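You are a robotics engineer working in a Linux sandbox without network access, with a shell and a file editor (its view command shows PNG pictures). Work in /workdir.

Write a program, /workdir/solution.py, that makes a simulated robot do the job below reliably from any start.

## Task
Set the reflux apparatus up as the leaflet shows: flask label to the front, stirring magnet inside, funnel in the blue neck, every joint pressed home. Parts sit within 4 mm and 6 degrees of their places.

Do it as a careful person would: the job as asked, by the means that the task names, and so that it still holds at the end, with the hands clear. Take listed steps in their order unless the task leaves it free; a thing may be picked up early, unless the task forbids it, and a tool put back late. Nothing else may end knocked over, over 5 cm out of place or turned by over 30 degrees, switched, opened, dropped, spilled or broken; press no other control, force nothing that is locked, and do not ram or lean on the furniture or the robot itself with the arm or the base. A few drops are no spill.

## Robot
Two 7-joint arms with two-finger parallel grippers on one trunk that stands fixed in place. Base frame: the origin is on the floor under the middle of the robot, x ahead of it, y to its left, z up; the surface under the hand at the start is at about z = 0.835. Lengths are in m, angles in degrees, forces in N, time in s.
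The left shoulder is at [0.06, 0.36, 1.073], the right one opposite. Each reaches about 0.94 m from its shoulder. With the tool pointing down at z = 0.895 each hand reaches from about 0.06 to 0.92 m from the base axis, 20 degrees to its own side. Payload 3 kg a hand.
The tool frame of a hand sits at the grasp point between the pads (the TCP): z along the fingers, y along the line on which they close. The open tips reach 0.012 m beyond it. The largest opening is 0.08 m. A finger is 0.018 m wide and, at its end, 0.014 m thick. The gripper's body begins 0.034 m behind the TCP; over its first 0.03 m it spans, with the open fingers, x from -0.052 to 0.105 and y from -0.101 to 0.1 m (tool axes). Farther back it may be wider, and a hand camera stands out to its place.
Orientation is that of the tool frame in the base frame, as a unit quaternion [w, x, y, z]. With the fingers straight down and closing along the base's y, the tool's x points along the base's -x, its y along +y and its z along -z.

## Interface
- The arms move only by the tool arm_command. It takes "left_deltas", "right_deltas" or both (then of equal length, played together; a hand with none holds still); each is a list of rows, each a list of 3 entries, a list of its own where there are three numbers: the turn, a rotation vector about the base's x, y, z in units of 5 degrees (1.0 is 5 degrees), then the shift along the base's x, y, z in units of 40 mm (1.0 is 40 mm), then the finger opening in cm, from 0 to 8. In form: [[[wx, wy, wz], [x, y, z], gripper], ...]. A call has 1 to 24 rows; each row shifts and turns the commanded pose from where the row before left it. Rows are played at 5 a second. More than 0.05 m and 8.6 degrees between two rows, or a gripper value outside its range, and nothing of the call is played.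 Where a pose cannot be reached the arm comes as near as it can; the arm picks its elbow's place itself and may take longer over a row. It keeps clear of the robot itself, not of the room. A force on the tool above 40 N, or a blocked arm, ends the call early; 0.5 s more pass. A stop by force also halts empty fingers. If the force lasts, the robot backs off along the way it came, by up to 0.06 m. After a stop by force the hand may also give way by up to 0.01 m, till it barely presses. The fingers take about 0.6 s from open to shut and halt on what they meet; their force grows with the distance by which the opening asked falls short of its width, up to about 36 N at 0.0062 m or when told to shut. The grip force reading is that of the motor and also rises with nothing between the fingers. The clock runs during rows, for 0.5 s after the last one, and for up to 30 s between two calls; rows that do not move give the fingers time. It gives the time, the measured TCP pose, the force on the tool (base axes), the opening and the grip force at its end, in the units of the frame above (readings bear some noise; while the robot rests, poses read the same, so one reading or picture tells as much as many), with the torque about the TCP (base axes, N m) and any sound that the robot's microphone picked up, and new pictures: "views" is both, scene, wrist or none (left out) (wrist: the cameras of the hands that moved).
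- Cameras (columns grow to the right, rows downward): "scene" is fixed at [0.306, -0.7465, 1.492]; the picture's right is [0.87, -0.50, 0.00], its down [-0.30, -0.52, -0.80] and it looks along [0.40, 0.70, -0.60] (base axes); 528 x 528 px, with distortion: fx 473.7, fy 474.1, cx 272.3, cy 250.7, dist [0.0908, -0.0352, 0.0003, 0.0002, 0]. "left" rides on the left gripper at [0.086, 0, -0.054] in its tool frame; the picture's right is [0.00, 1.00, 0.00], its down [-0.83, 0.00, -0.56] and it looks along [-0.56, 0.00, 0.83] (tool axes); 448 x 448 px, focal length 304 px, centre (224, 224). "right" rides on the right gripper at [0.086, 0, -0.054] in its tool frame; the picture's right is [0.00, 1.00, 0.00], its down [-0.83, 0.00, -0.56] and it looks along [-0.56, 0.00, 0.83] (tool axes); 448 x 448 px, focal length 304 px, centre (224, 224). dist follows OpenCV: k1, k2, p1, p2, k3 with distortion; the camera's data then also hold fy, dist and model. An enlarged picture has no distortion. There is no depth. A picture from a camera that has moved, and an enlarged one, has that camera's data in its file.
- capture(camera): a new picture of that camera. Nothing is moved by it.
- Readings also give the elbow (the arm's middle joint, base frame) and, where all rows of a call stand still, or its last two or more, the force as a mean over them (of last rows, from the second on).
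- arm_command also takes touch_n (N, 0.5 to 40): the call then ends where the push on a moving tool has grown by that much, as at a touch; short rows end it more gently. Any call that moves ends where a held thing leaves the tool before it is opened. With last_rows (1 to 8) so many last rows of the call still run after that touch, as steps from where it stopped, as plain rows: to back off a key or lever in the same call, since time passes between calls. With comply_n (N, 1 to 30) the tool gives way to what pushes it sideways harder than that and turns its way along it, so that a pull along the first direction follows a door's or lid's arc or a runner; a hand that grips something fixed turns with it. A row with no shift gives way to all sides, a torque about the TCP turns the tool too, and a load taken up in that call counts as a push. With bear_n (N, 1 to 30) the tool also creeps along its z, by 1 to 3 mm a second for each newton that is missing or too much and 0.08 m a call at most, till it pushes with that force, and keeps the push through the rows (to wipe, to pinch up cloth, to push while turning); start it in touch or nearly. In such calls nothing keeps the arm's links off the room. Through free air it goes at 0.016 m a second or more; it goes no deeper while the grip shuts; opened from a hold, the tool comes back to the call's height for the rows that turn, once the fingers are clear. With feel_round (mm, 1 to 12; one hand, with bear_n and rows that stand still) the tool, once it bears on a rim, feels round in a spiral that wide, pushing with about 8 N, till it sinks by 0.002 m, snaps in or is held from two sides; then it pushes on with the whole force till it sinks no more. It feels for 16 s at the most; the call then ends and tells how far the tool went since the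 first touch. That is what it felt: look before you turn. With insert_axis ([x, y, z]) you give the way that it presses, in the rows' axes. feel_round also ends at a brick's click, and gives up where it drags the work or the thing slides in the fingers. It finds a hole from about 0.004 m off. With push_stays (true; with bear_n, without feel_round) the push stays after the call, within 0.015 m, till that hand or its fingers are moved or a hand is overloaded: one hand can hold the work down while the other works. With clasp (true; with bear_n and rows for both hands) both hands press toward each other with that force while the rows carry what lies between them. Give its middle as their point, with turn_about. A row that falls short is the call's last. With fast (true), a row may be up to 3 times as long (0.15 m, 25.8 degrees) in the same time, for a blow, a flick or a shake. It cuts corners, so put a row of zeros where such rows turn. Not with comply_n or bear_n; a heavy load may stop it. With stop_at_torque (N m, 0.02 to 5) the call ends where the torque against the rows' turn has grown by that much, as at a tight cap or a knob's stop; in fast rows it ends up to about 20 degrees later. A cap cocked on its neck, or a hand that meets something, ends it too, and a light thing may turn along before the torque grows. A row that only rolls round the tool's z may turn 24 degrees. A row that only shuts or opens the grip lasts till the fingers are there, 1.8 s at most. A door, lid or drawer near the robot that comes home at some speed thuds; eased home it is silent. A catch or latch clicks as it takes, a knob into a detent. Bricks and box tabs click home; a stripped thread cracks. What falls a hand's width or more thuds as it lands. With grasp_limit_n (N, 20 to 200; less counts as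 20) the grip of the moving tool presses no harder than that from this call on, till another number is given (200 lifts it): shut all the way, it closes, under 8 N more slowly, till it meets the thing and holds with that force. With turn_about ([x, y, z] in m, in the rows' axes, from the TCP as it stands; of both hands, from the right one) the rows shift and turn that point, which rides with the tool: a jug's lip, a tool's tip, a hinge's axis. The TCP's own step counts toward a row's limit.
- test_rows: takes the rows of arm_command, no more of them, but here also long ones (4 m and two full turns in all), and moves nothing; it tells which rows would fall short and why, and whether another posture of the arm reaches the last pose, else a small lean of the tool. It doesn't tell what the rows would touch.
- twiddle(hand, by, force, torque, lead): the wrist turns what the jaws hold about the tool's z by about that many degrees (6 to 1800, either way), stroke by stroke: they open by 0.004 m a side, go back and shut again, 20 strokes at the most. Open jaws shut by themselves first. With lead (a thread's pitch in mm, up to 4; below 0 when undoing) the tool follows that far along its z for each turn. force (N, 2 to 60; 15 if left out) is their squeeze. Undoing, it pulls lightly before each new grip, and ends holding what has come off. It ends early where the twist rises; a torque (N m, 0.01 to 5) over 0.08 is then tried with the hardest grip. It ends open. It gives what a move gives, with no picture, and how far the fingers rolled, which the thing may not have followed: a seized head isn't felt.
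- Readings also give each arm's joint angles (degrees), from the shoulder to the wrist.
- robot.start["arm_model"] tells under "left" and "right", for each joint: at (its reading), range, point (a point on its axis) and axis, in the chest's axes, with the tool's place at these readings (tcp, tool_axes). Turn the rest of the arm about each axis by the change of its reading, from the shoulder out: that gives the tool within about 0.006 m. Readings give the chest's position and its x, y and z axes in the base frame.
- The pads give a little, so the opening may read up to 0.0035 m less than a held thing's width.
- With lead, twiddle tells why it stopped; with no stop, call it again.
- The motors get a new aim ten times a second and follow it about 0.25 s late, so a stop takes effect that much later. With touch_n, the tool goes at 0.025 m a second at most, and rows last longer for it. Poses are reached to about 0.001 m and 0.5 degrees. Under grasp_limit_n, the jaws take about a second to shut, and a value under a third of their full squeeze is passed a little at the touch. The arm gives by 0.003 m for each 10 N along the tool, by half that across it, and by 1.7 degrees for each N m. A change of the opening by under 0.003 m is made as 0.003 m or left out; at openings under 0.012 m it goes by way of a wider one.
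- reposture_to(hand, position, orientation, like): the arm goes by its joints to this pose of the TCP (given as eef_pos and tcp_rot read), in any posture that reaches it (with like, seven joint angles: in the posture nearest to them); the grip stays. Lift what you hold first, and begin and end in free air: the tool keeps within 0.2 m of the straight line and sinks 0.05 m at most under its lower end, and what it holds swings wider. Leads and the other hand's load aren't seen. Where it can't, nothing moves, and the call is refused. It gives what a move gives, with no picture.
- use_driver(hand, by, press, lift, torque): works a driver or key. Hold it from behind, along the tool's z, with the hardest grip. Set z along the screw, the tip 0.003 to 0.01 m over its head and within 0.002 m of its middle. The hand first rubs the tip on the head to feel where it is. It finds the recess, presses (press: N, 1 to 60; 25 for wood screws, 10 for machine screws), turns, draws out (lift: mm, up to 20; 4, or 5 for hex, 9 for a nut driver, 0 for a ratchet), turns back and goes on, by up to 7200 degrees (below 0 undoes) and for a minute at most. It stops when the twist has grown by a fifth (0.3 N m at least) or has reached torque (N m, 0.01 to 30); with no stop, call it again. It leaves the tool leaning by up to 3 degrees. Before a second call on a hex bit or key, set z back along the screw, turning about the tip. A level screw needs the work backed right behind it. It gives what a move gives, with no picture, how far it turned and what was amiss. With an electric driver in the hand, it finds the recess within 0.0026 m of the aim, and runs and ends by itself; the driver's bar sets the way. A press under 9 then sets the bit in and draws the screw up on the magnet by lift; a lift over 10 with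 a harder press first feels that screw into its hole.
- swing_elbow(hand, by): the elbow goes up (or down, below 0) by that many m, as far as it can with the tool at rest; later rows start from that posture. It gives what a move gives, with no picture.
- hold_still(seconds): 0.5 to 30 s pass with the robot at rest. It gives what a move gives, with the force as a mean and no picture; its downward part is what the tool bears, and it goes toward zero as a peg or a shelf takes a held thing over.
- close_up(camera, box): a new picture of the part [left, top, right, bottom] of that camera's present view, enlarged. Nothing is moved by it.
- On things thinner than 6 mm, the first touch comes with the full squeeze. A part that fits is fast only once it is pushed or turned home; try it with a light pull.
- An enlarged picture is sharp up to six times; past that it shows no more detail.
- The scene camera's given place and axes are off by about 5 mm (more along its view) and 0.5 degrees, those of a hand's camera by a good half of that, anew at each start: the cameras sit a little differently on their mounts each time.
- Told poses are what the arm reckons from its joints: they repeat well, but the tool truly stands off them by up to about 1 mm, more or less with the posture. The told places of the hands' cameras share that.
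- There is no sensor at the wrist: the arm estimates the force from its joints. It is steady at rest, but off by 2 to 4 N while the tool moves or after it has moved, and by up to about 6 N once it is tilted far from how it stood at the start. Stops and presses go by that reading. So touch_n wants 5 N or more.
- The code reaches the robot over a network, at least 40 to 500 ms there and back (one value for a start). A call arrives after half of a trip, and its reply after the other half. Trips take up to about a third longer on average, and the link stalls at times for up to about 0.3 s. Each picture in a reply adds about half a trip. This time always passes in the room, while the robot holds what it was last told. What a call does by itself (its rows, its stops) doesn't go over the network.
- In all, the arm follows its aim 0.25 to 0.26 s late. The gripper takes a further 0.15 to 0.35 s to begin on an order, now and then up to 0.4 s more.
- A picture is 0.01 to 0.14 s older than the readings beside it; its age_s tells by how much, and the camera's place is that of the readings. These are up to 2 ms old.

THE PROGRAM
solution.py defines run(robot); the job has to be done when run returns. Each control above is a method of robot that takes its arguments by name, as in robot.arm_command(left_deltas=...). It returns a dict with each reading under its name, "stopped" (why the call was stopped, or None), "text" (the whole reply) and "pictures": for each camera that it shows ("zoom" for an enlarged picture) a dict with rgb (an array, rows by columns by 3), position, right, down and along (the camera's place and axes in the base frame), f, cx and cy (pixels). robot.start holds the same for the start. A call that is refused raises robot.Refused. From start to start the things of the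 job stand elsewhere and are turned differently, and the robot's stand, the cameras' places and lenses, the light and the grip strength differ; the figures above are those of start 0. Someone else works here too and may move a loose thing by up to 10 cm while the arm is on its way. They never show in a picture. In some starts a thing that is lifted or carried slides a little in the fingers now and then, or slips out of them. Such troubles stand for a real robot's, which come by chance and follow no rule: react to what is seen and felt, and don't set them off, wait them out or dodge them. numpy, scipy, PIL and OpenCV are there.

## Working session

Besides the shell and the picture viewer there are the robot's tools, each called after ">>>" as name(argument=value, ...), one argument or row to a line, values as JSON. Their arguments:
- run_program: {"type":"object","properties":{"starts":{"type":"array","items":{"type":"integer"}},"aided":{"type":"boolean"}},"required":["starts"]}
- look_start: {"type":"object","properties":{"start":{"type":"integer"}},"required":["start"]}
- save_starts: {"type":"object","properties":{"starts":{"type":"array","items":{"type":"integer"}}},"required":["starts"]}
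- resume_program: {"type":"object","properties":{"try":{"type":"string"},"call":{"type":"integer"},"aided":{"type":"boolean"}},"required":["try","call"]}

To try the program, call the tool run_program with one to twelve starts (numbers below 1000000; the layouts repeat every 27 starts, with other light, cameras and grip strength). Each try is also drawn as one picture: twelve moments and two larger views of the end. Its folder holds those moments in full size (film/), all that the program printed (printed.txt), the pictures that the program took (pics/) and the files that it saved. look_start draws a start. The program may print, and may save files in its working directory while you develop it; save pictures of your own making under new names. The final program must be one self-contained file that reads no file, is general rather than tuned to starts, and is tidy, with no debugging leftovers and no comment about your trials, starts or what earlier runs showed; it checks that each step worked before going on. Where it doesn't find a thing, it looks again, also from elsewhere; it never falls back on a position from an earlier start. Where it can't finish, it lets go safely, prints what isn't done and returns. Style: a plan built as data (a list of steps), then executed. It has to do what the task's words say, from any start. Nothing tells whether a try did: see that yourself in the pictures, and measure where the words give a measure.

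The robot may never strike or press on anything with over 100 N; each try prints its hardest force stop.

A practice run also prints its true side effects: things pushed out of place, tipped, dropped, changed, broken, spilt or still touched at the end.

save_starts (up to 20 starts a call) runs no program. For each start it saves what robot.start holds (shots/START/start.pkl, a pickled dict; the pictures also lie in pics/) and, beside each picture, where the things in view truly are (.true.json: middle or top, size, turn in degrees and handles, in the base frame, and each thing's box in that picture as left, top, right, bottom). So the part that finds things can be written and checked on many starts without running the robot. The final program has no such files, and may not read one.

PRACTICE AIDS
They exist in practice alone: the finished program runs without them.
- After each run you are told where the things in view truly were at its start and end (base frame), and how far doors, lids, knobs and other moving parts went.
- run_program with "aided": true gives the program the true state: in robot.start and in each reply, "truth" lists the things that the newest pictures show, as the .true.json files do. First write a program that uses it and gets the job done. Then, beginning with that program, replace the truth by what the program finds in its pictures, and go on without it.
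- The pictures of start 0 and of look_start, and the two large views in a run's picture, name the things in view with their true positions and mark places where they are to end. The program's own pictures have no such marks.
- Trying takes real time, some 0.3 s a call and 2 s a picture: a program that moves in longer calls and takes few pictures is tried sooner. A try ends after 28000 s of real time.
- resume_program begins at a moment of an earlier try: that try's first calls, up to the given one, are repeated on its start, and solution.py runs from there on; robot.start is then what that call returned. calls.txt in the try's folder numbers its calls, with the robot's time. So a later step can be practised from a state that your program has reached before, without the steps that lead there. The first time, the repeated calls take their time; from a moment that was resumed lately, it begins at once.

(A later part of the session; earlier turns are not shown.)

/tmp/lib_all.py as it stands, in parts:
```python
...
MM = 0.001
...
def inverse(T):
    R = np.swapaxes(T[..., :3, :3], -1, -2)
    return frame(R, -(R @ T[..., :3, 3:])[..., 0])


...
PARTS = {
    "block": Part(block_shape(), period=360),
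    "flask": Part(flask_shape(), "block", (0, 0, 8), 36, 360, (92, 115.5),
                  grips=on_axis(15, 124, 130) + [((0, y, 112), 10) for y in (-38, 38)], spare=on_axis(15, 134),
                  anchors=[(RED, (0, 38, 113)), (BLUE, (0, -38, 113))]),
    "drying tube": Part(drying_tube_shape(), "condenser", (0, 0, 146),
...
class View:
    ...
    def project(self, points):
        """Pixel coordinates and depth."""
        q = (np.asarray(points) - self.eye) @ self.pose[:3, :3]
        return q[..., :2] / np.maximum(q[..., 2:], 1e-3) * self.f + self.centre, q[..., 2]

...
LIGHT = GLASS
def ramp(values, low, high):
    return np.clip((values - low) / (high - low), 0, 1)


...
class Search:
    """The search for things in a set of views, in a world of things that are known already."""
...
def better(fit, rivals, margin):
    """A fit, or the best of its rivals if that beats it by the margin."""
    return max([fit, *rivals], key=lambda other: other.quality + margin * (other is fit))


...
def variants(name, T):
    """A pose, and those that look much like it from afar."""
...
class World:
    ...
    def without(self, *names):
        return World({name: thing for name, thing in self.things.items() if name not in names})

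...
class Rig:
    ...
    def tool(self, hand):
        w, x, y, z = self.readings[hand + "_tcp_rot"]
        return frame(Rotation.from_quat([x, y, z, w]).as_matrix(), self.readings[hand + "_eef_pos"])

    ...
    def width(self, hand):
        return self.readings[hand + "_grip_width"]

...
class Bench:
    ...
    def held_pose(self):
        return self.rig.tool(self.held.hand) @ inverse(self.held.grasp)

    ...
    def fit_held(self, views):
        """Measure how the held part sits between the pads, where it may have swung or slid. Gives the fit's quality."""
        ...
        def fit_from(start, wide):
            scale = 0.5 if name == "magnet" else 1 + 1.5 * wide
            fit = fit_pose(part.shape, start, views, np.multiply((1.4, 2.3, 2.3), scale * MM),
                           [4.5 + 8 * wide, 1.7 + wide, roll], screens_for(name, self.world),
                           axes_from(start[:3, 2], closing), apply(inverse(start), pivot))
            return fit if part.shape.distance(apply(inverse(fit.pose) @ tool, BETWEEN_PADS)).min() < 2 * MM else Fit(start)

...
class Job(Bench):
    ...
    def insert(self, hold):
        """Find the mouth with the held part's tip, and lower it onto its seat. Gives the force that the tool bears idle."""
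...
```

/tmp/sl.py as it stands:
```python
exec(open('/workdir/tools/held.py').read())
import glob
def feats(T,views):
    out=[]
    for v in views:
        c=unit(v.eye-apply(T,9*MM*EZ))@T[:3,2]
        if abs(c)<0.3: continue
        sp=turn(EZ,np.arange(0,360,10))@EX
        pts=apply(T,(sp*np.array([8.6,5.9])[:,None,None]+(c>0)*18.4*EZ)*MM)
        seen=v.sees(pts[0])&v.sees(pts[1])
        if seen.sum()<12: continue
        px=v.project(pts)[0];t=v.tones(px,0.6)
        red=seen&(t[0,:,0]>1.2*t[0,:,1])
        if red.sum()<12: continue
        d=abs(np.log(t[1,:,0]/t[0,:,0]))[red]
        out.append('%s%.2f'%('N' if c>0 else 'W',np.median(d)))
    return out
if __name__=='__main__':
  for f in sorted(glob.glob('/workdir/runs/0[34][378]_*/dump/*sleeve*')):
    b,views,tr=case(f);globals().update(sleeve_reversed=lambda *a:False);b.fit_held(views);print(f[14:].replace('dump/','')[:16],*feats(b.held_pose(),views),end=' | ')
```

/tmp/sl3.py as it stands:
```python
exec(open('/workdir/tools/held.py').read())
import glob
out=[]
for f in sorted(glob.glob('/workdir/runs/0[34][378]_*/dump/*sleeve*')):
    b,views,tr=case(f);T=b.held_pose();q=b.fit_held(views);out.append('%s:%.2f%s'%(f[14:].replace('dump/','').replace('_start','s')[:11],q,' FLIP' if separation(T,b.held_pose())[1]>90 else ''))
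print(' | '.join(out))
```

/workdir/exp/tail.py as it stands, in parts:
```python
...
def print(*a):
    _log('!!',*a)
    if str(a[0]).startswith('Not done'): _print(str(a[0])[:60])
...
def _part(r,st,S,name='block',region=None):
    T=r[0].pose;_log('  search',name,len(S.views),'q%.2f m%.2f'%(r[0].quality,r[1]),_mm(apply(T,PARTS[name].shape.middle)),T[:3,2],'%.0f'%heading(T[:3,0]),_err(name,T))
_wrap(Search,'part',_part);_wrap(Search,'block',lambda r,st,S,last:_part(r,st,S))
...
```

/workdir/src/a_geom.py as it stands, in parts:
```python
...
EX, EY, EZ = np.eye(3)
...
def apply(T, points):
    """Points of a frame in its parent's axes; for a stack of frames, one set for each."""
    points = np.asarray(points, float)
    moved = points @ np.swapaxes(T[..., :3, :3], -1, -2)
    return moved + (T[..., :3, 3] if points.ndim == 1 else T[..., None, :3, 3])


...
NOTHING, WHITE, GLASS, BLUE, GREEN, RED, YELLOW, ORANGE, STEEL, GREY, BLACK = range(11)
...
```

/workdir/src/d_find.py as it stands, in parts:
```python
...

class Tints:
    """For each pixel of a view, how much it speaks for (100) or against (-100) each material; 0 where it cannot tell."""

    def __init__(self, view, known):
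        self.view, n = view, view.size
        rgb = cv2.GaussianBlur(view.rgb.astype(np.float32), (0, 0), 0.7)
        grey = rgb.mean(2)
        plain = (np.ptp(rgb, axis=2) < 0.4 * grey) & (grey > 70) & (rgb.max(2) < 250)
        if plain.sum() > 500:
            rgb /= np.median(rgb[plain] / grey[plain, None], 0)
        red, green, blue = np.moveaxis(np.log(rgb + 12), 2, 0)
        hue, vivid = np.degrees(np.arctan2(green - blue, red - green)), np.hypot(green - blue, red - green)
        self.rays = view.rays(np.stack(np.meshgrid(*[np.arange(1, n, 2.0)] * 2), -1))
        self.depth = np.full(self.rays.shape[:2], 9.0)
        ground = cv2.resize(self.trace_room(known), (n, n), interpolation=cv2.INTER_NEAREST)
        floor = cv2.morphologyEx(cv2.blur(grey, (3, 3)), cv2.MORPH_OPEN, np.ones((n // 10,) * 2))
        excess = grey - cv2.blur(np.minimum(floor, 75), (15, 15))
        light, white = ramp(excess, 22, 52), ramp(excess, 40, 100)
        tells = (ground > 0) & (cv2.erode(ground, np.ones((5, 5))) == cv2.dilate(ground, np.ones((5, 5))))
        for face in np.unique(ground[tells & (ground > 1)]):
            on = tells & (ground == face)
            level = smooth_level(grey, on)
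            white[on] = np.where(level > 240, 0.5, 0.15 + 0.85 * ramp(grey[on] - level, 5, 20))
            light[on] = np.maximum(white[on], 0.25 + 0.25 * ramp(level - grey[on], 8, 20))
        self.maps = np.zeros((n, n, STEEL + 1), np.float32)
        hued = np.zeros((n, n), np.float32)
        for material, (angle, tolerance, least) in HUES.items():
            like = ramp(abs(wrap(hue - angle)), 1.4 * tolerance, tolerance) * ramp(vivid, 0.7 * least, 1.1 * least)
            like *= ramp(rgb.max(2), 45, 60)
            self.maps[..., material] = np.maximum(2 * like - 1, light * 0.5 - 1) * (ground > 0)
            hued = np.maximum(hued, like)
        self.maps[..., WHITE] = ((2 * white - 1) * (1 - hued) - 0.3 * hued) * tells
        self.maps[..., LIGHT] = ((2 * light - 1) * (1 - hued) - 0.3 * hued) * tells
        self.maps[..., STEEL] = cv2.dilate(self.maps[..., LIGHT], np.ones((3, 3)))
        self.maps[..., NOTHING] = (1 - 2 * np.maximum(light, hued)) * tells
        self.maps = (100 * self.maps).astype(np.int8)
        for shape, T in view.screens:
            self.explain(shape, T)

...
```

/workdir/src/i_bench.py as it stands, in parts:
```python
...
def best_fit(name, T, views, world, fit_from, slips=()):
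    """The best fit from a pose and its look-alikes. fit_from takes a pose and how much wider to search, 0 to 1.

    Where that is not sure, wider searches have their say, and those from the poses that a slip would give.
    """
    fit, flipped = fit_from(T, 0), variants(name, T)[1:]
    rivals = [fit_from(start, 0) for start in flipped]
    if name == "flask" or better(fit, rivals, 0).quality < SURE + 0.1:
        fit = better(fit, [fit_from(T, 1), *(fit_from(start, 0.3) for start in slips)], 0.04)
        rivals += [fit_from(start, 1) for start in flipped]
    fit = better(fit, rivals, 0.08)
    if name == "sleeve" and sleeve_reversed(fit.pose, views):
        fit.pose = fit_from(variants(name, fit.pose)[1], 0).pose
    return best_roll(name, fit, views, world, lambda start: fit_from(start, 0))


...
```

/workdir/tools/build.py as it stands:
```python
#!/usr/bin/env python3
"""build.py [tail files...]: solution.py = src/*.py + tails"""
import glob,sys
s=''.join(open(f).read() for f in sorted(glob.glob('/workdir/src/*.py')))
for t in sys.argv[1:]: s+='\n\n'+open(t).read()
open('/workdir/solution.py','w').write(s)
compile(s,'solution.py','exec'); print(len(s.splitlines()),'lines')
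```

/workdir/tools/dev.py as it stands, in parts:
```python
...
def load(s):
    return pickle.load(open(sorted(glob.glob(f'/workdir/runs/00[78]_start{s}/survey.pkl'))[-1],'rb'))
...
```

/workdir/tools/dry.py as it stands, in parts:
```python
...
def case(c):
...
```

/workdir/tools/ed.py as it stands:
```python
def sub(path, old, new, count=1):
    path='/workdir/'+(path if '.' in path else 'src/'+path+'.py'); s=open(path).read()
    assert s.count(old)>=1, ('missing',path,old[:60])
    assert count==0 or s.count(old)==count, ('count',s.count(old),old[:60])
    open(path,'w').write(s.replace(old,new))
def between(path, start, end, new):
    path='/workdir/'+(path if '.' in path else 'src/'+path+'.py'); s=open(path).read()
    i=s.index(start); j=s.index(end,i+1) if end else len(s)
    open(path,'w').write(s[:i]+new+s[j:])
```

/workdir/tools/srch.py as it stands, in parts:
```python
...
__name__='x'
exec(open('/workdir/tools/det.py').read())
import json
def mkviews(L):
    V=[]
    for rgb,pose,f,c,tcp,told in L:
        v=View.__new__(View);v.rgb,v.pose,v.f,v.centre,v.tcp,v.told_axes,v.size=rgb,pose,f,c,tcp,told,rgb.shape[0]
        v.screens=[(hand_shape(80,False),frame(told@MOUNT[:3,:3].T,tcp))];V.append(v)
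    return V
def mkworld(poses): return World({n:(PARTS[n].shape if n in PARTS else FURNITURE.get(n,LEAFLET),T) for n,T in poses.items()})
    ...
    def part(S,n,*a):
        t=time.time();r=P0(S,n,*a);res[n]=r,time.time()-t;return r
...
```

View /tmp/m.png

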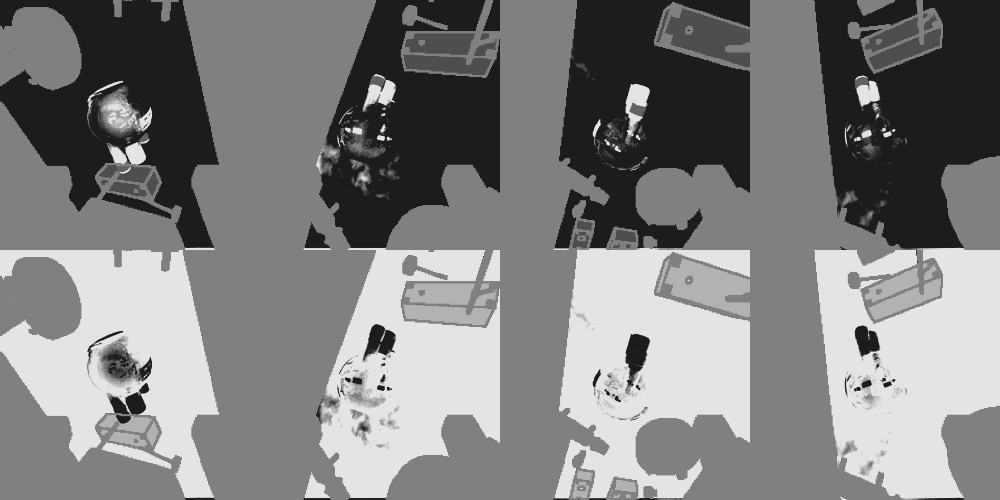

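```bash
cd /workdir && sed -n 1,9p src/d_find.py; sed -n 123,175p src/d_find.py; grep -n "STEEL\b" src/a_geom.py src/c_fit.py src/b_parts.py | head -8; grep -n "GLASS\|LIGHT" src/a_geom.py src/c_fit.py; grep -n "def flask_shape" -A22 src/b_parts.py; cat /tmp/dry1.txt /tmp/dry2.txt | cut -c1-420
```

```text
# ---------------------------------------------------------------- finding things

# Each hue's direction (degrees) in the plane of log(r/g) and log(g/b), its tolerance, and how vivid it is at least.
HUES = {RED: (5, 16, 0.45), ORANGE: (47, 16, 0.2), YELLOW: (85, 14, 0.27), GREEN: (148, 25, 0.45), BLUE: (238, 28, 0.35)}
LIGHT = GLASS


@functools.cache
def spine(shape):
    """A few points well inside a shape, and their materials."""
    rows = []
    for cone in shape.cones:
        count = int(round(cone[6] / (6 * MM)))
        rows += [[*(cone[:3] + cone[3:6] * cone[6] * (k + 0.5) / count), cone[9]] for k in range(count)]
    rows = np.array(rows + [[*T[:3, 3], material] for T, _, material in shape.boxes[:1]])
    rows = rows[np.unique(np.linspace(0, len(rows) - 1, 8).astype(int))]
    return rows[:, :3], rows[:, 3].astype(int)


@functools.cache
def probes(shape, count=160):
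    """Pairs of points just outside and just inside a shape, with their normals and the materials within."""
    rng, skin = np.random.default_rng(0), shape.skin(0.002)
    points = skin[rng.integers(len(skin), size=4000)] + 4 * MM * unit(rng.standard_normal((4000, 3)))
    points = points[shape.distance(points) > 1.5 * MM]
    normals = unit(np.stack([shape.distance(points + d) - shape.distance(points - d) for d in np.eye(3) * MM], 1))
    surface = points - normals * shape.distance(points)[:, None]
    features, chosen = np.c_[surface / shape.extent, 0.4 * normals], [0]
    gaps = np.full(len(points), np.inf)
    for _ in range(count - 1):
        gaps = np.minimum(gaps, norm(features - features[chosen[-1]]))
        chosen.append(gaps.argmax())
    surface, normals = surface[chosen], normals[chosen]
    inner = surface - 2 * MM * normals
    materials = np.array([shape.cast(p + 3 * MM * n, -n[None])[1][0] for p, n in zip(inner, normals)])
    kept = materials != NOTHING
    return (surface + 2.5 * MM * normals)[kept], inner[kept], normals[kept], materials[kept]


@functools.cache
def orientations(name, level):
    """The orientations in which a part rests on a level face, or those of all kinds, and its lowest point in each."""
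    part = PARTS[name]
    k = np.arange(int(250 + 6000 * part.shape.extent * (name != "flask"))) + 0.5
    z = 1 - 2 * k / len(k)
    ways = np.c_[np.sqrt(1 - z * z) * np.cos(2.4 * k), np.sqrt(1 - z * z) * np.sin(2.4 * k), z]
    if level:
        headings = turn(EZ, np.arange(0, 360, 6 if part.shape.extent > 0.04 else 12))
        ways = np.vstack([headings @ turn(EY, tilt) @ EZ for tilt in part.lying[:1 + (name == "flask")]])
    rolls = turn(EZ, np.arange(0, 360, 360 if part.period < 360 else 22.5 if name == "flask" else 90))
    spins = turn(EZ, np.arange(0, 360, 15 if part.period == 360 else 360))
    turns = np.vstack([*(axes_from(way, EZ) @ rolls for way in ways), spins, spins @ turn(EX, 180)])
    return turns, (turns[:, 2] @ part.shape.skin(0.005).T).min(1)


def ground_height(point):
    """How far over the counter the level face under a point of the room's frame lies."""
    return MM * max(height * (abs(point[:2] / MM - middle) < half).all() for middle, half, height in RACKS)


src/a_geom.py:133:NOTHING, WHITE, GLASS, BLUE, GREEN, RED, YELLOW, ORANGE, STEEL, GREY, BLACK = range(11)
src/b_parts.py:123:    shape = Shape().lathe([(0, 3, 0.5, 2, STEEL), (3, 80, 2, 2, STEEL), (80, 83, 3, 16, STEEL), (83, 94, 16, 16, STEEL)])
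src/b_parts.py:124:    return shape.ring((0, 0, 94), 14.5, WHITE, STEEL)
src/b_parts.py:160:                 grips=on_axis(16, 88.5, 91), spare=on_axis(2, 14, 32, 50, 68), anchors=[(STEEL, along(*range(16, 92, 8)))]),
src/a_geom.py:133:NOTHING, WHITE, GLASS, BLUE, GREEN, RED, YELLOW, ORANGE, STEEL, GREY, BLACK = range(11)
46:def flask_shape():
47-    arc = np.radians(np.linspace(-56.8, 73, 12))
48-    z, r = 43.5 + 52 * np.sin(arc), 52 * np.cos(arc)
49-    shape = Shape().lathe([(z[k], z[k + 1], r[k], r[k + 1], GLASS) for k in range(11)])
50-    shape.lathe([(93, 106, 15, 15, GLASS), (106, 135.5, 15, 15, WHITE)]).ring((0, 0, 135.5), 13.0, GLASS, WHITE)
51-    for y, band in ((-38, BLUE), (38, RED)):
52-        shape.lathe([(70, 98.5, 9.9, 9.9, GLASS), (98.5, 105.7, 9.9, 9.9, WHITE), (105.7, 119.7, 10.1, 10.1, band),
53-                     (119.7, 122.7, 9.9, 9.9, WHITE)], (0, y, 0))
54-        with_socket(shape, 122.7, (0, y))
55-    return shape
56-
57-
58-def necks_shape():
59-    shape = Shape().lathe([(93, 135.5, 15, 15, GLASS)])
60-    return shape.lathe([(80, 123, 10, 10, GLASS)], (0, 38, 0)).lathe([(80, 123, 10, 10, GLASS)], (0, -38, 0))
61-
62-
63-def funnel_shape():
64-    shape = Shape().lathe([small_cone(WHITE), (21, 24, 9.3, 9.3, GLASS), (24, 28, 9.3, 5, GLASS), (28, 49, 5, 5, GLASS),
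65-                           (49, 62, 5, 15, GLASS), (62, 107, 15, 15, GLASS), (107, 115, 15, 10, GLASS),
66-                           (115, 139, 10, 10, WHITE)])
67-    return with_socket(shape, 139)
68-
```

```bash
cd /workdir && grep -n "material" src/a_geom.py src/c_fit.py | cut -c1-170; cp -r src /tmp/src_pre; cat > /tmp/e5.py <<'EOF'
import sys; sys.path.insert(0,'/workdir/tools')
from ed import *
sub('a_geom','ORANGE, STEEL, GREY, BLACK = range(11)','ORANGE, BULB, STEEL, GREY, BLACK = range(12)')
sub('b_parts','r[k + 1], GLASS) for k in range(11)]','r[k + 1], BULB) for k in range(11)]')
sub('d_find','''        floor = cv2.morphologyEx(cv2.blur(grey, (3, 3)), cv2.MORPH_OPEN, np.ones((n // 10,) * 2))
        excess = grey - cv2.blur(np.minimum(floor, 75), (15, 15))
''','''        excess, broad = brightness_over_ground(grey, n // 10), brightness_over_ground(grey, n // 3)
''')
sub('d_find','''        self.maps[..., STEEL] =''','''        self.maps[..., BULB] = np.where(ground == 1, 2 * ramp(broad, 10, 30) - 1, 0.3) * (1 - hued) * tells
        self.maps[..., STEEL] =''')
sub('d_find','''class Tints:''','''def brightness_over_ground(grey, width):
    """By how much things narrower than so many pixels are brighter than the dark counter round them."""
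    floor = cv2.morphologyEx(cv2.blur(grey, (3, 3)), cv2.MORPH_OPEN, np.ones((width, width)))
    return grey - cv2.blur(np.minimum(floor, 75), (15, 15))


class Tints:''')
sub('d_find','''LIGHT = GLASS
''','')
sub('d_find','self.maps[..., LIGHT]','self.maps[..., GLASS]',0)
EOF
python3 /tmp/e5.py; grep -n "LIGHT" src/*.py; python3 tools/build.py exp/tail.py; head -3 tools/dev.py | cut -c1-200; cat > /tmp/d3.py <<'EOF'
import sys
sys.argv=['x']+sys.argv[1:]
exec(open('/workdir/tools/srch.py').read())
import glob
fs=sorted(glob.glob('/workdir/runs/04[37]_*/search_*.pkl'))
out=[]
for f in fs[int(sys.argv[1])::2]:
    d=pickle.load(open(f,'rb'))
    if 'flask' not in d['names'] or (f.endswith('_39.pkl') and f[-16:-14] not in ('79','69','71','73','80')): continue
    V=mkviews(d['views']);W=mkworld(d['poses']);t=time.time()
    S=Search(V,W.without(*d['names']));r,m=S.part('flask',*d['args'])
    print(f[14:-4].replace('_start','s').replace('search_',''),len(V),'q%.2f m%.2f'%(r.quality,m),(apply(r.pose,PARTS['flask'].shape.middle*EZ)*1e3).round(),'%.0fs'%(time.time()-t),end=' | ',flush=True)
EOF
for k in 0 1; do OMP_NUM_THREADS=1 python3 -W ignore /tmp/d3.py $k > /tmp/d3_$k.txt & done; wait; cat /tmp/d3_?.txt; echo; cat /tmp/dry1.txt /tmp/dry2.txt | cut -c1-420
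```

```text
src/a_geom.py:150:        """Add a turned body; the profile is a list of (z0, z1, r0, r1, material)."""
src/a_geom.py:152:        for z0, z1, r0, r1, material in profile:
src/a_geom.py:154:            self.cones = np.vstack([self.cones, [*start, *axis, (z1 - z0) * MM, r0 * MM, r1 * MM, material]])
src/a_geom.py:157:    def box(self, low, high, material, R=np.eye(3), base=(0, 0, 0)):
src/a_geom.py:159:        self.boxes.append((frame(R, (R @ (low + high) / 2 + base) * MM), abs(high - low) / 2 * MM, material))
src/a_geom.py:168:        """Add a border between two materials on a face; inward points to the first material."""
src/a_geom.py:188:        """Distance to the first surface along each unit ray, and its material."""
src/a_geom.py:189:        hits, materials = [np.full((len(rays), 1), 9.0)], [[NOTHING]]
src/a_geom.py:205:                materials.append(self.cones[:, 9])
src/a_geom.py:206:            for T, half, material in self.boxes:
src/a_geom.py:211:                materials.append([material])
src/a_geom.py:213:        return hits.min(1), np.concatenate(materials).astype(int)[hits.argmin(1)]
src/c_fit.py:75:    """Edge points of a placed shape: place, pixel, pixel normal and the materials on both sides."""
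src/c_fit.py:216:    for side, (start, end, face, inward, *materials) in itertools.product((1, -1), FINGER_LINES):
src/c_fit.py:218:                   np.multiply(inward, (1, side, 1)), *materials)
src/d_find.py:340:        return self.upright(FURNITURE["racks"], np.array(points) * MM, np.tile([LIGHT, NOTHING], len(points) // 2),
src/d_find.py:349:        return self.upright(LEAFLET, np.array(points), np.tile([LIGHT, NOTHING], len(points) // 2),
src/d_find.py:358:        fit = self.upright(PARTS["block"].shape, points, np.repeat([LIGHT, NOTHING, LIGHT], [12, 12, 7]),
3224 lines
import sys,glob,pickle,os,time
sys.path.insert(0,'/workdir/tools')
_src=''.join(open(f).read() for f in sorted(glob.glob('/workdir/src/*.py')))
043s66/107 3 q0.67 m0.47 [660. 240. 903.] 34s | 043s69/102 3 q0.68 m0.47 [680. -29. 902.] 33s | 043s70/177 3 q0.59 m0.45 [714. 148. 903.] 25s | 043s70/57 3 q0.61 m0.44 [715. 148. 903.] 28s | 043s70/70 6 q0.61 m0.43 [714. 148. 903.] 39s | 043s71/39 14 q0.68 m0.45 [679. 163. 884.] 44s | 043s71/75 3 q0.66 m0.45 [679. 163. 884.] 20s | 043s73/39 14 q0.67 m0.57 [649. 168. 885.] 52s | 047s79/200 3 q0.62 m0.50 [655.  -0. 884.] 19s | 047s79/305 14 q0.62 m0.52 [649.  26. 885.] 46s | 047s79/39 14 q0.62 m0.54 [655.  -0. 885.] 45s | 047s79/71 6 q0.59 m0.48 [655.  -0. 884.] 30s | 047s80/39 14 q0.71 m0.61 [743. 122. 885.] 63s | 047s81/252 6 q0.58 m0.45 [610. 202. 876.] 42s | 047s82/95 3 q0.72 m0.50 [662. 339. 903.] 15s | 047s85/119 3 q0.72 m0.48 [660. 290. 902.] 19s | 047s86/219 3 q0.66 m0.47 [709. 185. 903.] 17s | 043s68/96 3 q0.71 m0.47 [660. 340. 903.] 31s | 043s69/139 3 q0.74 m0.48 [660. 240. 902.] 35s | 043s69/39 14 q0.72 m0.54 [643.  30. 902.] 60s | 043s70/158 14 q0.62 m0.48 [714. 147. 903.] 54s | 043s71/333 3 q0.64 m0.40 [667. 166. 903.] 26s | 043s73/233 3 q0.56 m0.45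 [650. 193. 886.] 23s | 043s76/51 3 q0.66 m0.51 [640. 195. 884.] 20s | 047s79/187 14 q0.59 m0.53 [655.  -0. 885.] 46s | 047s79/214 6 q0.58 m0.48 [655.  -0. 884.] 35s | 047s79/378 14 q0.60 m0.51 [649.  26. 885.] 49s | 047s79/396 3 q0.62 m0.50 [650.  27. 885.] 21s | 047s79/57 3 q0.62 m0.49 [655.  -0. 884.] 16s | 047s81/240 3 q0.36 m0.33 [605. 200. 886.] 22s | 047s81/323 14 q0.74 m0.62 [610. 202. 876.] 40s | 047s87/97 3 q0.69 m0.46 [660. 239. 902.] 25s | 
r1 OK 332s | nudge stop 2.0 10mm60d take stop r2/0.4 put take bung r17/0.3 put dragl0 44mm28d | take flas l13/0.9 put take flas l0/0.1 >l0/0.0 | dial l47/0.3>l45/0.0 | take slee r0/0.4 put take magn r0/1.0 >r0/0.0 | adap r15/0.3>r75/0.2 | slee r0/0.0>r0/0.2 | ther l15/0.0>l15/0.0 | | funn r15/1.4>r90/0.0 | stop l0/0.3>l90/0.1 | take cond r15/0.9 put take cond r30/0.7 >r60/0.1 | dryi r0/0.4>r90/0.0 | bung l15/0.3>l75/
r4 OK 229s | take flas r36/0.2 put take dial r8/0.2S put dragr0 62mm16d | flas r15/0.1>r15/0.1 | dial l47/0.2>l45/0.0 | take slee r0/0.4 put take magn r0/1.0 >r0/0.0 | adap r30/0.9>r60/0.2 | slee r0/0.0>r0/0.2 | ther r30/0.1>r30/0.0 | | funn r0/0.1>r0/0.0 | stop r2/0.2>r75/0.1 | cond r15/0.3>r75/0.0 | dryi r30/0.4>r60/0.0 | bung r2/0.2>r75/0.2 | |
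r5 OK 241s | take dryi r0/0.5 put dragr0 115mm42d | flas r15/0.1>r15/0.0 | dial r47/0.2>r45/0.0 | magn r0/1.0>r0/0.0 | adap r0/1.1>r90/0.2 | slee r0/0.3>r0/0.1 | ther l30/0.1>l30/0.0 | | funn l15/0.3>l75/0.0 | nudge stop 2.0 10mm45d take stop r2/0.4 >r75/0.3 | take cond r0/0.2 put take cond r30/0.4 >r60/0.1 | dryi r15/0.4>r105/0.0 | bung l2/0.2>l75/0.2 | |
```

```bash
cd /workdir && sed -n 74,100p src/c_fit.py; sed -n 216,275p src/a_geom.py | grep -n "def edges" -A40 | head -60
```

```text
def visible_edges(shape, T, view, step, others):
    """Edge points of a placed shape: place, pixel, pixel normal and the materials on both sides."""
    eye = apply(inverse(T), view.eye)
    points, tangents = shape.outline(eye, step)
    count = len(points)
    extra, marks = shape.marked(eye, step)
    points = np.vstack([points, extra])
    tangents = np.vstack([tangents, unit(marks[:, 3:6] - marks[:, :3])])
    rays, reach = unit(points - eye), norm(points - eye)
    across = cross(rays, tangents)
    sunk = np.repeat([1.5 * MM, 3.5 * MM], [count, len(extra)])
    keep = (norm(across) > 0.25) & (shape.cast(eye, rays, 0.1 * MM)[0] > reach - sunk)
    across = unit(across)
    ahead, behind = (shape.cast(eye, unit(points[:count] + sign * 0.2 * MM * across[:count] - eye))[1]
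                     for sign in (1, -1))
    inward = (across[count:] * marks[:, 9:12]).sum(1) > 0
    ahead = np.r_[ahead, np.where(inward, marks[:, 12], marks[:, 13])].astype(int)
    behind = np.r_[behind, np.where(inward, marks[:, 13], marks[:, 12])].astype(int)
    keep &= ahead != behind
    points, tangents, across = apply(T, points[keep]), tangents[keep] @ T[:3, :3].T, across[keep] @ T[:3, :3].T
    seen = view.sees(points + across * MM, others) & view.sees(points - across * MM, others)
    points, tangents, across = points[seen], tangents[seen], across[seen]
    pixels = view.project(points)[0]
    normals = unit(view.project(points + tangents * 0.1 * MM)[0] - pixels)[:, ::-1] * [1, -1]
    normals *= np.sign((normals * (view.project(points + across * 0.1 * MM)[0] - pixels)).sum(1))[:, None]
    return points, pixels, normals, ahead[keep][seen], behind[keep][seen]
```

```bash
cd /workdir && cat > /tmp/e6.py <<'EOF'
import sys; sys.path.insert(0,'/workdir/tools')
from ed import *
sub('c_fit','''    inward = (across[count:]''','''    ahead[ahead == BULB], behind[behind == BULB] = GLASS, GLASS
    inward = (across[count:]''')
sub('d_find','[LIGHT, NOTHING]','[GLASS, NOTHING]',2)
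sub('d_find','[LIGHT, NOTHING, LIGHT]','[GLASS, NOTHING, GLASS]')
sub('d_find','[GLASS, NOTHING]','[LIGHT, NOTHING]',2)
sub('d_find','[GLASS, NOTHING, GLASS]','[LIGHT, NOTHING, LIGHT]')
sub('d_find','self.maps[..., GLASS]','self.maps[..., LIGHT]',2)
sub('d_find','''BLUE: (238, 28, 0.35)}
''','''BLUE: (238, 28, 0.35)}
LIGHT = GLASS
''')
EOF
python3 /tmp/e6.py; grep -n "def lathe" -A8 src/a_geom.py;  grep -n "def outline" -A28 src/a_geom.py; python3 tools/build.py exp/tail.py; sed -i "s/if 'flask' not in d\['names'\] or /if '047' not in f or 'flask' not in d['names'] or f[-16:-14]=='79' and len(d['views'])>3 or /" /tmp/d3.py;  for k in 0 1; do OMP_NUM_THREADS=1 timeout 100 python3 -W ignore /tmp/d3.py $k > /tmp/d3_$k.txt & done; wait; cat /tmp/d3_?.txt
```

```text
149:    def lathe(self, profile, base=(0, 0, 0), axis=EZ):
150-        """Add a turned body; the profile is a list of (z0, z1, r0, r1, material)."""
151-        axis = unit(axis)
152-        for z0, z1, r0, r1, material in profile:
153-            start = (np.asarray(base, float) + axis * z0) * MM
154-            self.cones = np.vstack([self.cones, [*start, *axis, (z1 - z0) * MM, r0 * MM, r1 * MM, material]])
155-        return self
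156-
157-    def box(self, low, high, material, R=np.eye(3), base=(0, 0, 0)):
272:    def outline(self, eye, step):
273-        """Points and tangents of all the lines that may show as edges from this eye."""
274-        lines, points, tangents = [], [], []
275-        for cone in self.cones:
276-            base, axis, (length, r0, r1) = cone[:3], cone[3:6], cone[6:9]
277-            R = axes_from(axis, eye - base)
278-            e = (eye - base) @ R
279-            cos = (r0 + (r1 - r0) / length * e[2]) / max(e[0], 1e-9)
280-            if abs(cos) < 1:
281-                for sign in (1, -1):
282-                    spoke = R @ [cos, sign * np.sqrt(1 - cos * cos), 0]
283-                    lines.append((base + r0 * spoke, base + r1 * spoke + length * axis))
284-            for z, r in ((0, r0), (length, r1)):
285-                a = np.linspace(0, 2 * np.pi, max(6, int(2 * np.pi * r / step)), endpoint=False)
286-                points.append(base + z * axis + r * (np.outer(np.cos(a), R[:, 0]) + np.outer(np.sin(a), R[:, 1])))
287-                tangents.append(np.outer(-np.sin(a), R[:, 0]) + np.outer(np.cos(a), R[:, 1]))
288-        for T, half, _ in self.boxes:
289-            for k, a, b in itertools.product(range(3), (1, -1), (1, -1)):
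290-                lines.append(apply(T, [half * np.insert([a, b], k, end) for end in (1, -1)]))
291-        for start, end in lines:
292-            n = max(1, int(round(norm(end - start) / step)))
293-            points.append(start + np.outer((np.arange(n) + 0.5) / n, end - start))
294-            tangents.append(np.tile(unit(end - start), (n, 1)))
295-        return np.vstack(points + [np.zeros((0, 3))]), np.vstack(tangents + [np.zeros((0, 3))])
296-
297-    def marked(self, eye, step):
298-        """Points on the marks that face this eye, each with the row of its mark."""
299-        marks = self.marks[(unit(eye - self.marks[:, :3]) * self.marks[:, 6:9]).sum(1) > 0.2]
300-        run = np.r_[0, np.cumsum(norm(marks[:, 3:6] - marks[:, :3]))]
3226 lines
047s79/200 3 q0.65 m0.51 [655.  -0. 884.] 18s | 047s79/305 14 q0.64 m0.54 [649.  26. 885.] 42s | 047s79/187 14 q0.61 m0.54 [655.  -0. 885.] 44s | 047s79/214 6 q0.61 m0.50 [655.  -0. 884.] 31s | 
```

```bash
cd /workdir && cat > /tmp/sl4.py <<'EOF'
exec(open('/tmp/sl.py').read().split("if __name__")[0])
sleeve_reversed=lambda *a:False
for f in sorted(glob.glob('/workdir/runs/04[47]_*/dump/*sleeve*')+glob.glob('/workdir/runs/043_start68/dump/*sleeve*')[:4]):
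    b,views,tr=case(f);q=b.fit_held(views);T=b.held_pose()
    b.held=b.held._replace(grasp=inverse(variants('sleeve',T)[1])@b.rig.tool(b.held.hand))
    V=variants;variants=lambda n,T:[T];q2=b.fit_held(views);variants=V
    print(f[14:].replace('dump/','').replace('_start','s')[:11],*feats(T,views),'q%.2f/%.2f w%.1f'%(q,q2,b.rig.width(b.held.hand)*1e3),end=' | ')
b,views,tr=case(glob.glob('/workdir/runs/047_start87/dump/0488*')[0]);b2,views2,tr=case(sorted(glob.glob('/workdir/runs/043_start68/dump/*sleeve*'))[0])
def crop(v,T):
    p=v.project(apply(T,12*MM*EZ)[None])[0][0].astype(int);return cv2.resize(v.rgb[max(p[1]-70,0):p[1]+70,max(p[0]-70,0):p[0]+70],(250,250))[...,::-1]
cv2.imwrite('/tmp/m.png',np.hstack([crop(v,b.held_pose()) for v in views]+[crop(v,b2.held_pose()) for v in views2]))
EOF
OMP_NUM_THREADS=1 python3 -W ignore /tmp/sl4.py
```

```text
Traceback (most recent call last):
  File "/tmp/sl4.py", line 4, in <module>
    b,views,tr=case(f);q=b.fit_held(views);T=b.held_pose()
                         ~~~~~~~~~~^^^^^^^
  File "/tmp/lib_all.py", line 2425, in fit_held
    fit = best_fit(name, T, views, self.world, fit_from, slips)
  File "/tmp/lib_all.py", line 2211, in best_fit
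    fit, flipped = fit_from(T, 0), variants(name, T)[1:]
                   ~~~~~~~~^^^^^^
  File "/tmp/lib_all.py", line 2417, in fit_from
    fit = fit_pose(part.shape, start, views, np.multiply((1.4, 2.3, 2.3), scale * MM),
  File "/tmp/lib_all.py", line 727, in fit_pose
    edges = EdgeProfiles(shape, T, views, centre, reach, step, others)
  File "/tmp/lib_all.py", line 652, in __init__
    expected = unit(compress(COLOURS[ahead]) - compress(COLOURS[behind]))
                                                        ~~~~~~~^^^^^^^^
IndexError: index 11 is out of bounds for axis 0 with size 11
```

View /tmp/m.png

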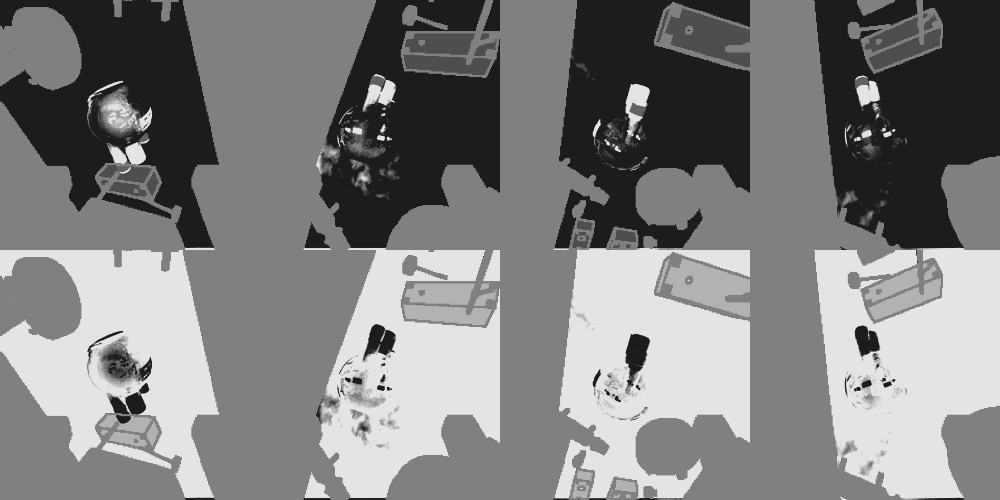

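```bash
cd /workdir && grep -n "COLOURS" -A3 src/a_geom.py src/c_fit.py | head -12; grep -n "STEEL + 1\|range(1[01])" src/*.py | cut -c1-150
```

```text
src/a_geom.py:134:COLOURS = np.array([[45, 45, 45], [215, 215, 210], [120, 125, 125], [25, 70, 170], [30, 150, 60],
src/a_geom.py-135-                    [190, 30, 25], [220, 190, 40], [175, 115, 70], [165, 160, 158], [150, 155, 160],
src/a_geom.py-136-                    [25, 25, 25]], float)
src/a_geom.py-137-
--
src/c_fit.py:124:            expected = unit(compress(COLOURS[ahead]) - compress(COLOURS[behind]))
src/c_fit.py-125-            agree = np.maximum((slope * expected[:, None]).sum(2) / (size + 1e-6), 0)
src/c_fit.py-126-            unsure = np.where((ahead == NOTHING) | (behind == NOTHING), 0.4, 0.1)[:, None]
src/c_fit.py-127-            strengths.append(size * (unsure + (1 - unsure) * agree ** 2))
src/b_parts.py:49:    shape = Shape().lathe([(z[k], z[k + 1], r[k], r[k + 1], BULB) for k in range(11)])
src/d_find.py:56:        self.maps = np.zeros((n, n, STEEL + 1), np.float32)
src/d_find.py:115:        self.maps[covered] *= (self.maps[covered] > 0) & [m in HUES and m not in own for m in range(STEEL + 1)]
src/j_job.py:177:        for _ in range(10):
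```

```bash
cd /workdir && sed -i '135s/\[175, 115, 70\], \[165, 160, 158\], \[150, 155, 160\],/[175, 115, 70], [120, 125, 125], [165, 160, 158],/; 136s/\[25, 25, 25\]\]/[150, 155, 160], [25, 25, 25]]/' src/a_geom.py && sed -n 133,137p src/a_geom.py && python3 tools/build.py exp/tail.py && OMP_NUM_THREADS=1 python3 -W ignore /tmp/sl4.py
```

```text
NOTHING, WHITE, GLASS, BLUE, GREEN, RED, YELLOW, ORANGE, BULB, STEEL, GREY, BLACK = range(12)
COLOURS = np.array([[45, 45, 45], [215, 215, 210], [120, 125, 125], [25, 70, 170], [30, 150, 60],
                    [190, 30, 25], [220, 190, 40], [175, 115, 70], [120, 125, 125], [165, 160, 158],
                    [150, 155, 160], [25, 25, 25]], float)

3226 lines
043s68/0521 N0.58 N0.63 q0.51/0.57 w15.6 | 043s68/0575 N0.21 N0.36 q0.47/0.51 w15.6 | 043s68/0641 N0.61 N0.34 q0.55/0.63 w15.6 | 043s68/0707 N0.00 N0.01 q0.71/0.49 w18.7 | 044s68/0478 N0.01 N0.01 q0.75/0.50 w18.7 | 047s78/0525 N0.03 N0.04 q0.58/0.42 w19.6 | 047s79/0745 N0.11 N0.03 q0.51/0.41 w19.0 | 047s80/0435 N0.02 N0.06 q0.64/0.47 w19.4 | 047s81/0621 N0.08 N0.05 q0.59/0.41 w19.8 | 047s83/0535 N0.06 q0.66/0.48 w20.1 | 047s84/0566 N0.05 N0.04 q0.59/0.44 w19.8 | 047s85/0668 q0.84/0.62 w19.1 | 047s86/0488 q0.71/0.62 w19.2 | 047s86/0531 N0.05 N0.05 q0.63/0.44 w18.9 | 047s87/0488 N0.23 q0.52/0.41 w20.0 | 047s87/0546 N0.06 N0.07 q0.60/0.43 w19.8 | 047s88/0526 N0.02 q0.67/0.46 w18.9 | 047s89/0464 N0.03 N0.03 q0.66/0.46 w19.9 | 
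```

View /tmp/m.png

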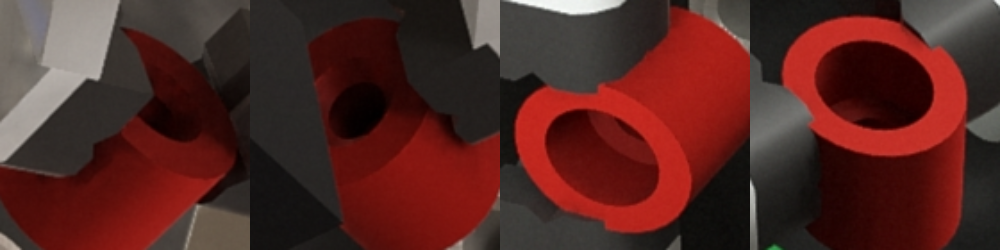

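```bash
cd /workdir && cat > /tmp/e7.py <<'EOF'
import sys; sys.path.insert(0,'/workdir/tools')
from ed import *
sub('i_bench','''        fit.pose = fit_from(variants(name, fit.pose)[1], 0).pose
''','''        fit = better(fit_from(variants(name, fit.pose)[1], 0), [fit], 0.04)
''')
EOF
python3 /tmp/e7.py; python3 tools/build.py exp/tail.py; sed -i "s/0\[34\]\[378\]_\*/04[37]_start[68][78]/" /tmp/sl3.py; OMP_NUM_THREADS=1 python3 -W ignore /tmp/sl3.py & (OMP_NUM_THREADS=1 python3 -W ignore tools/srch.py -v 047s79 | cut -c1-600); wait; cat /tmp/dry1.txt /tmp/dry2.txt | cut -c1-20
```

```text
3226 lines
043s67/0536:0.64 | 043s68/0464:0.62 FLIP | 043s68/0490:0.62 FLIP | 043s68/0521:0.57 FLIP | 043s68/0557:0.54 FLIP | 043s68/0566:0.47 FLIP | 043s68/0575:0.51 FLIP | 043s68/0600:0.46 FLIP | 043s68/0608:0.48 FLIP | 043s68/0633:0.57 FLIP | 043s68/0641:0.63 FLIP | 043s68/0664:0.71 | 043s68/0699:0.69 | 043s68/0707:0.71 | 047s87/0488:0.52 | 047s87/0546:0.60 | 047s88/0526:0.67
047s79 bloc q0.73 m0.73 e0/0d; flas q0.64 m0.55 e0/0d; dryi q0.64 m0.56 e0/0d; ?ther q0.79 m0.68 e0/0d; bung q0.68 m0.62 e0/0d; stop q0.66 m0.53 e0/0d; slee q0.69 m0.58 e0/0d; cond q0.77 m0.63 e0/0d; ?funn q0.54 m0.36 e0/0d; adap q0.94 m0.77 e0/0d; dial q0.77 m0.71 e0/0d; magn q0.73 m0.56 e0/0d; 64s
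r1 OK 332s | nudge s
r2 OK 510s | nudge f
r4 OK 229s | take fl
r5 OK 241s | take dr
r6 OK 328s | take di
```

```bash
cd /workdir && pkill -f dry.py; rm -f resume.txt; rm -rf src_bak_E; cp -r src src_bak_E; python3 tools/build.py exp/tail.py; python3 -c "import ast;ast.parse(open('solution.py').read())"; df -h /workdir | tail -1
```

```text
3226 lines
/dev/vda        252G   13G   70G  15% /
```

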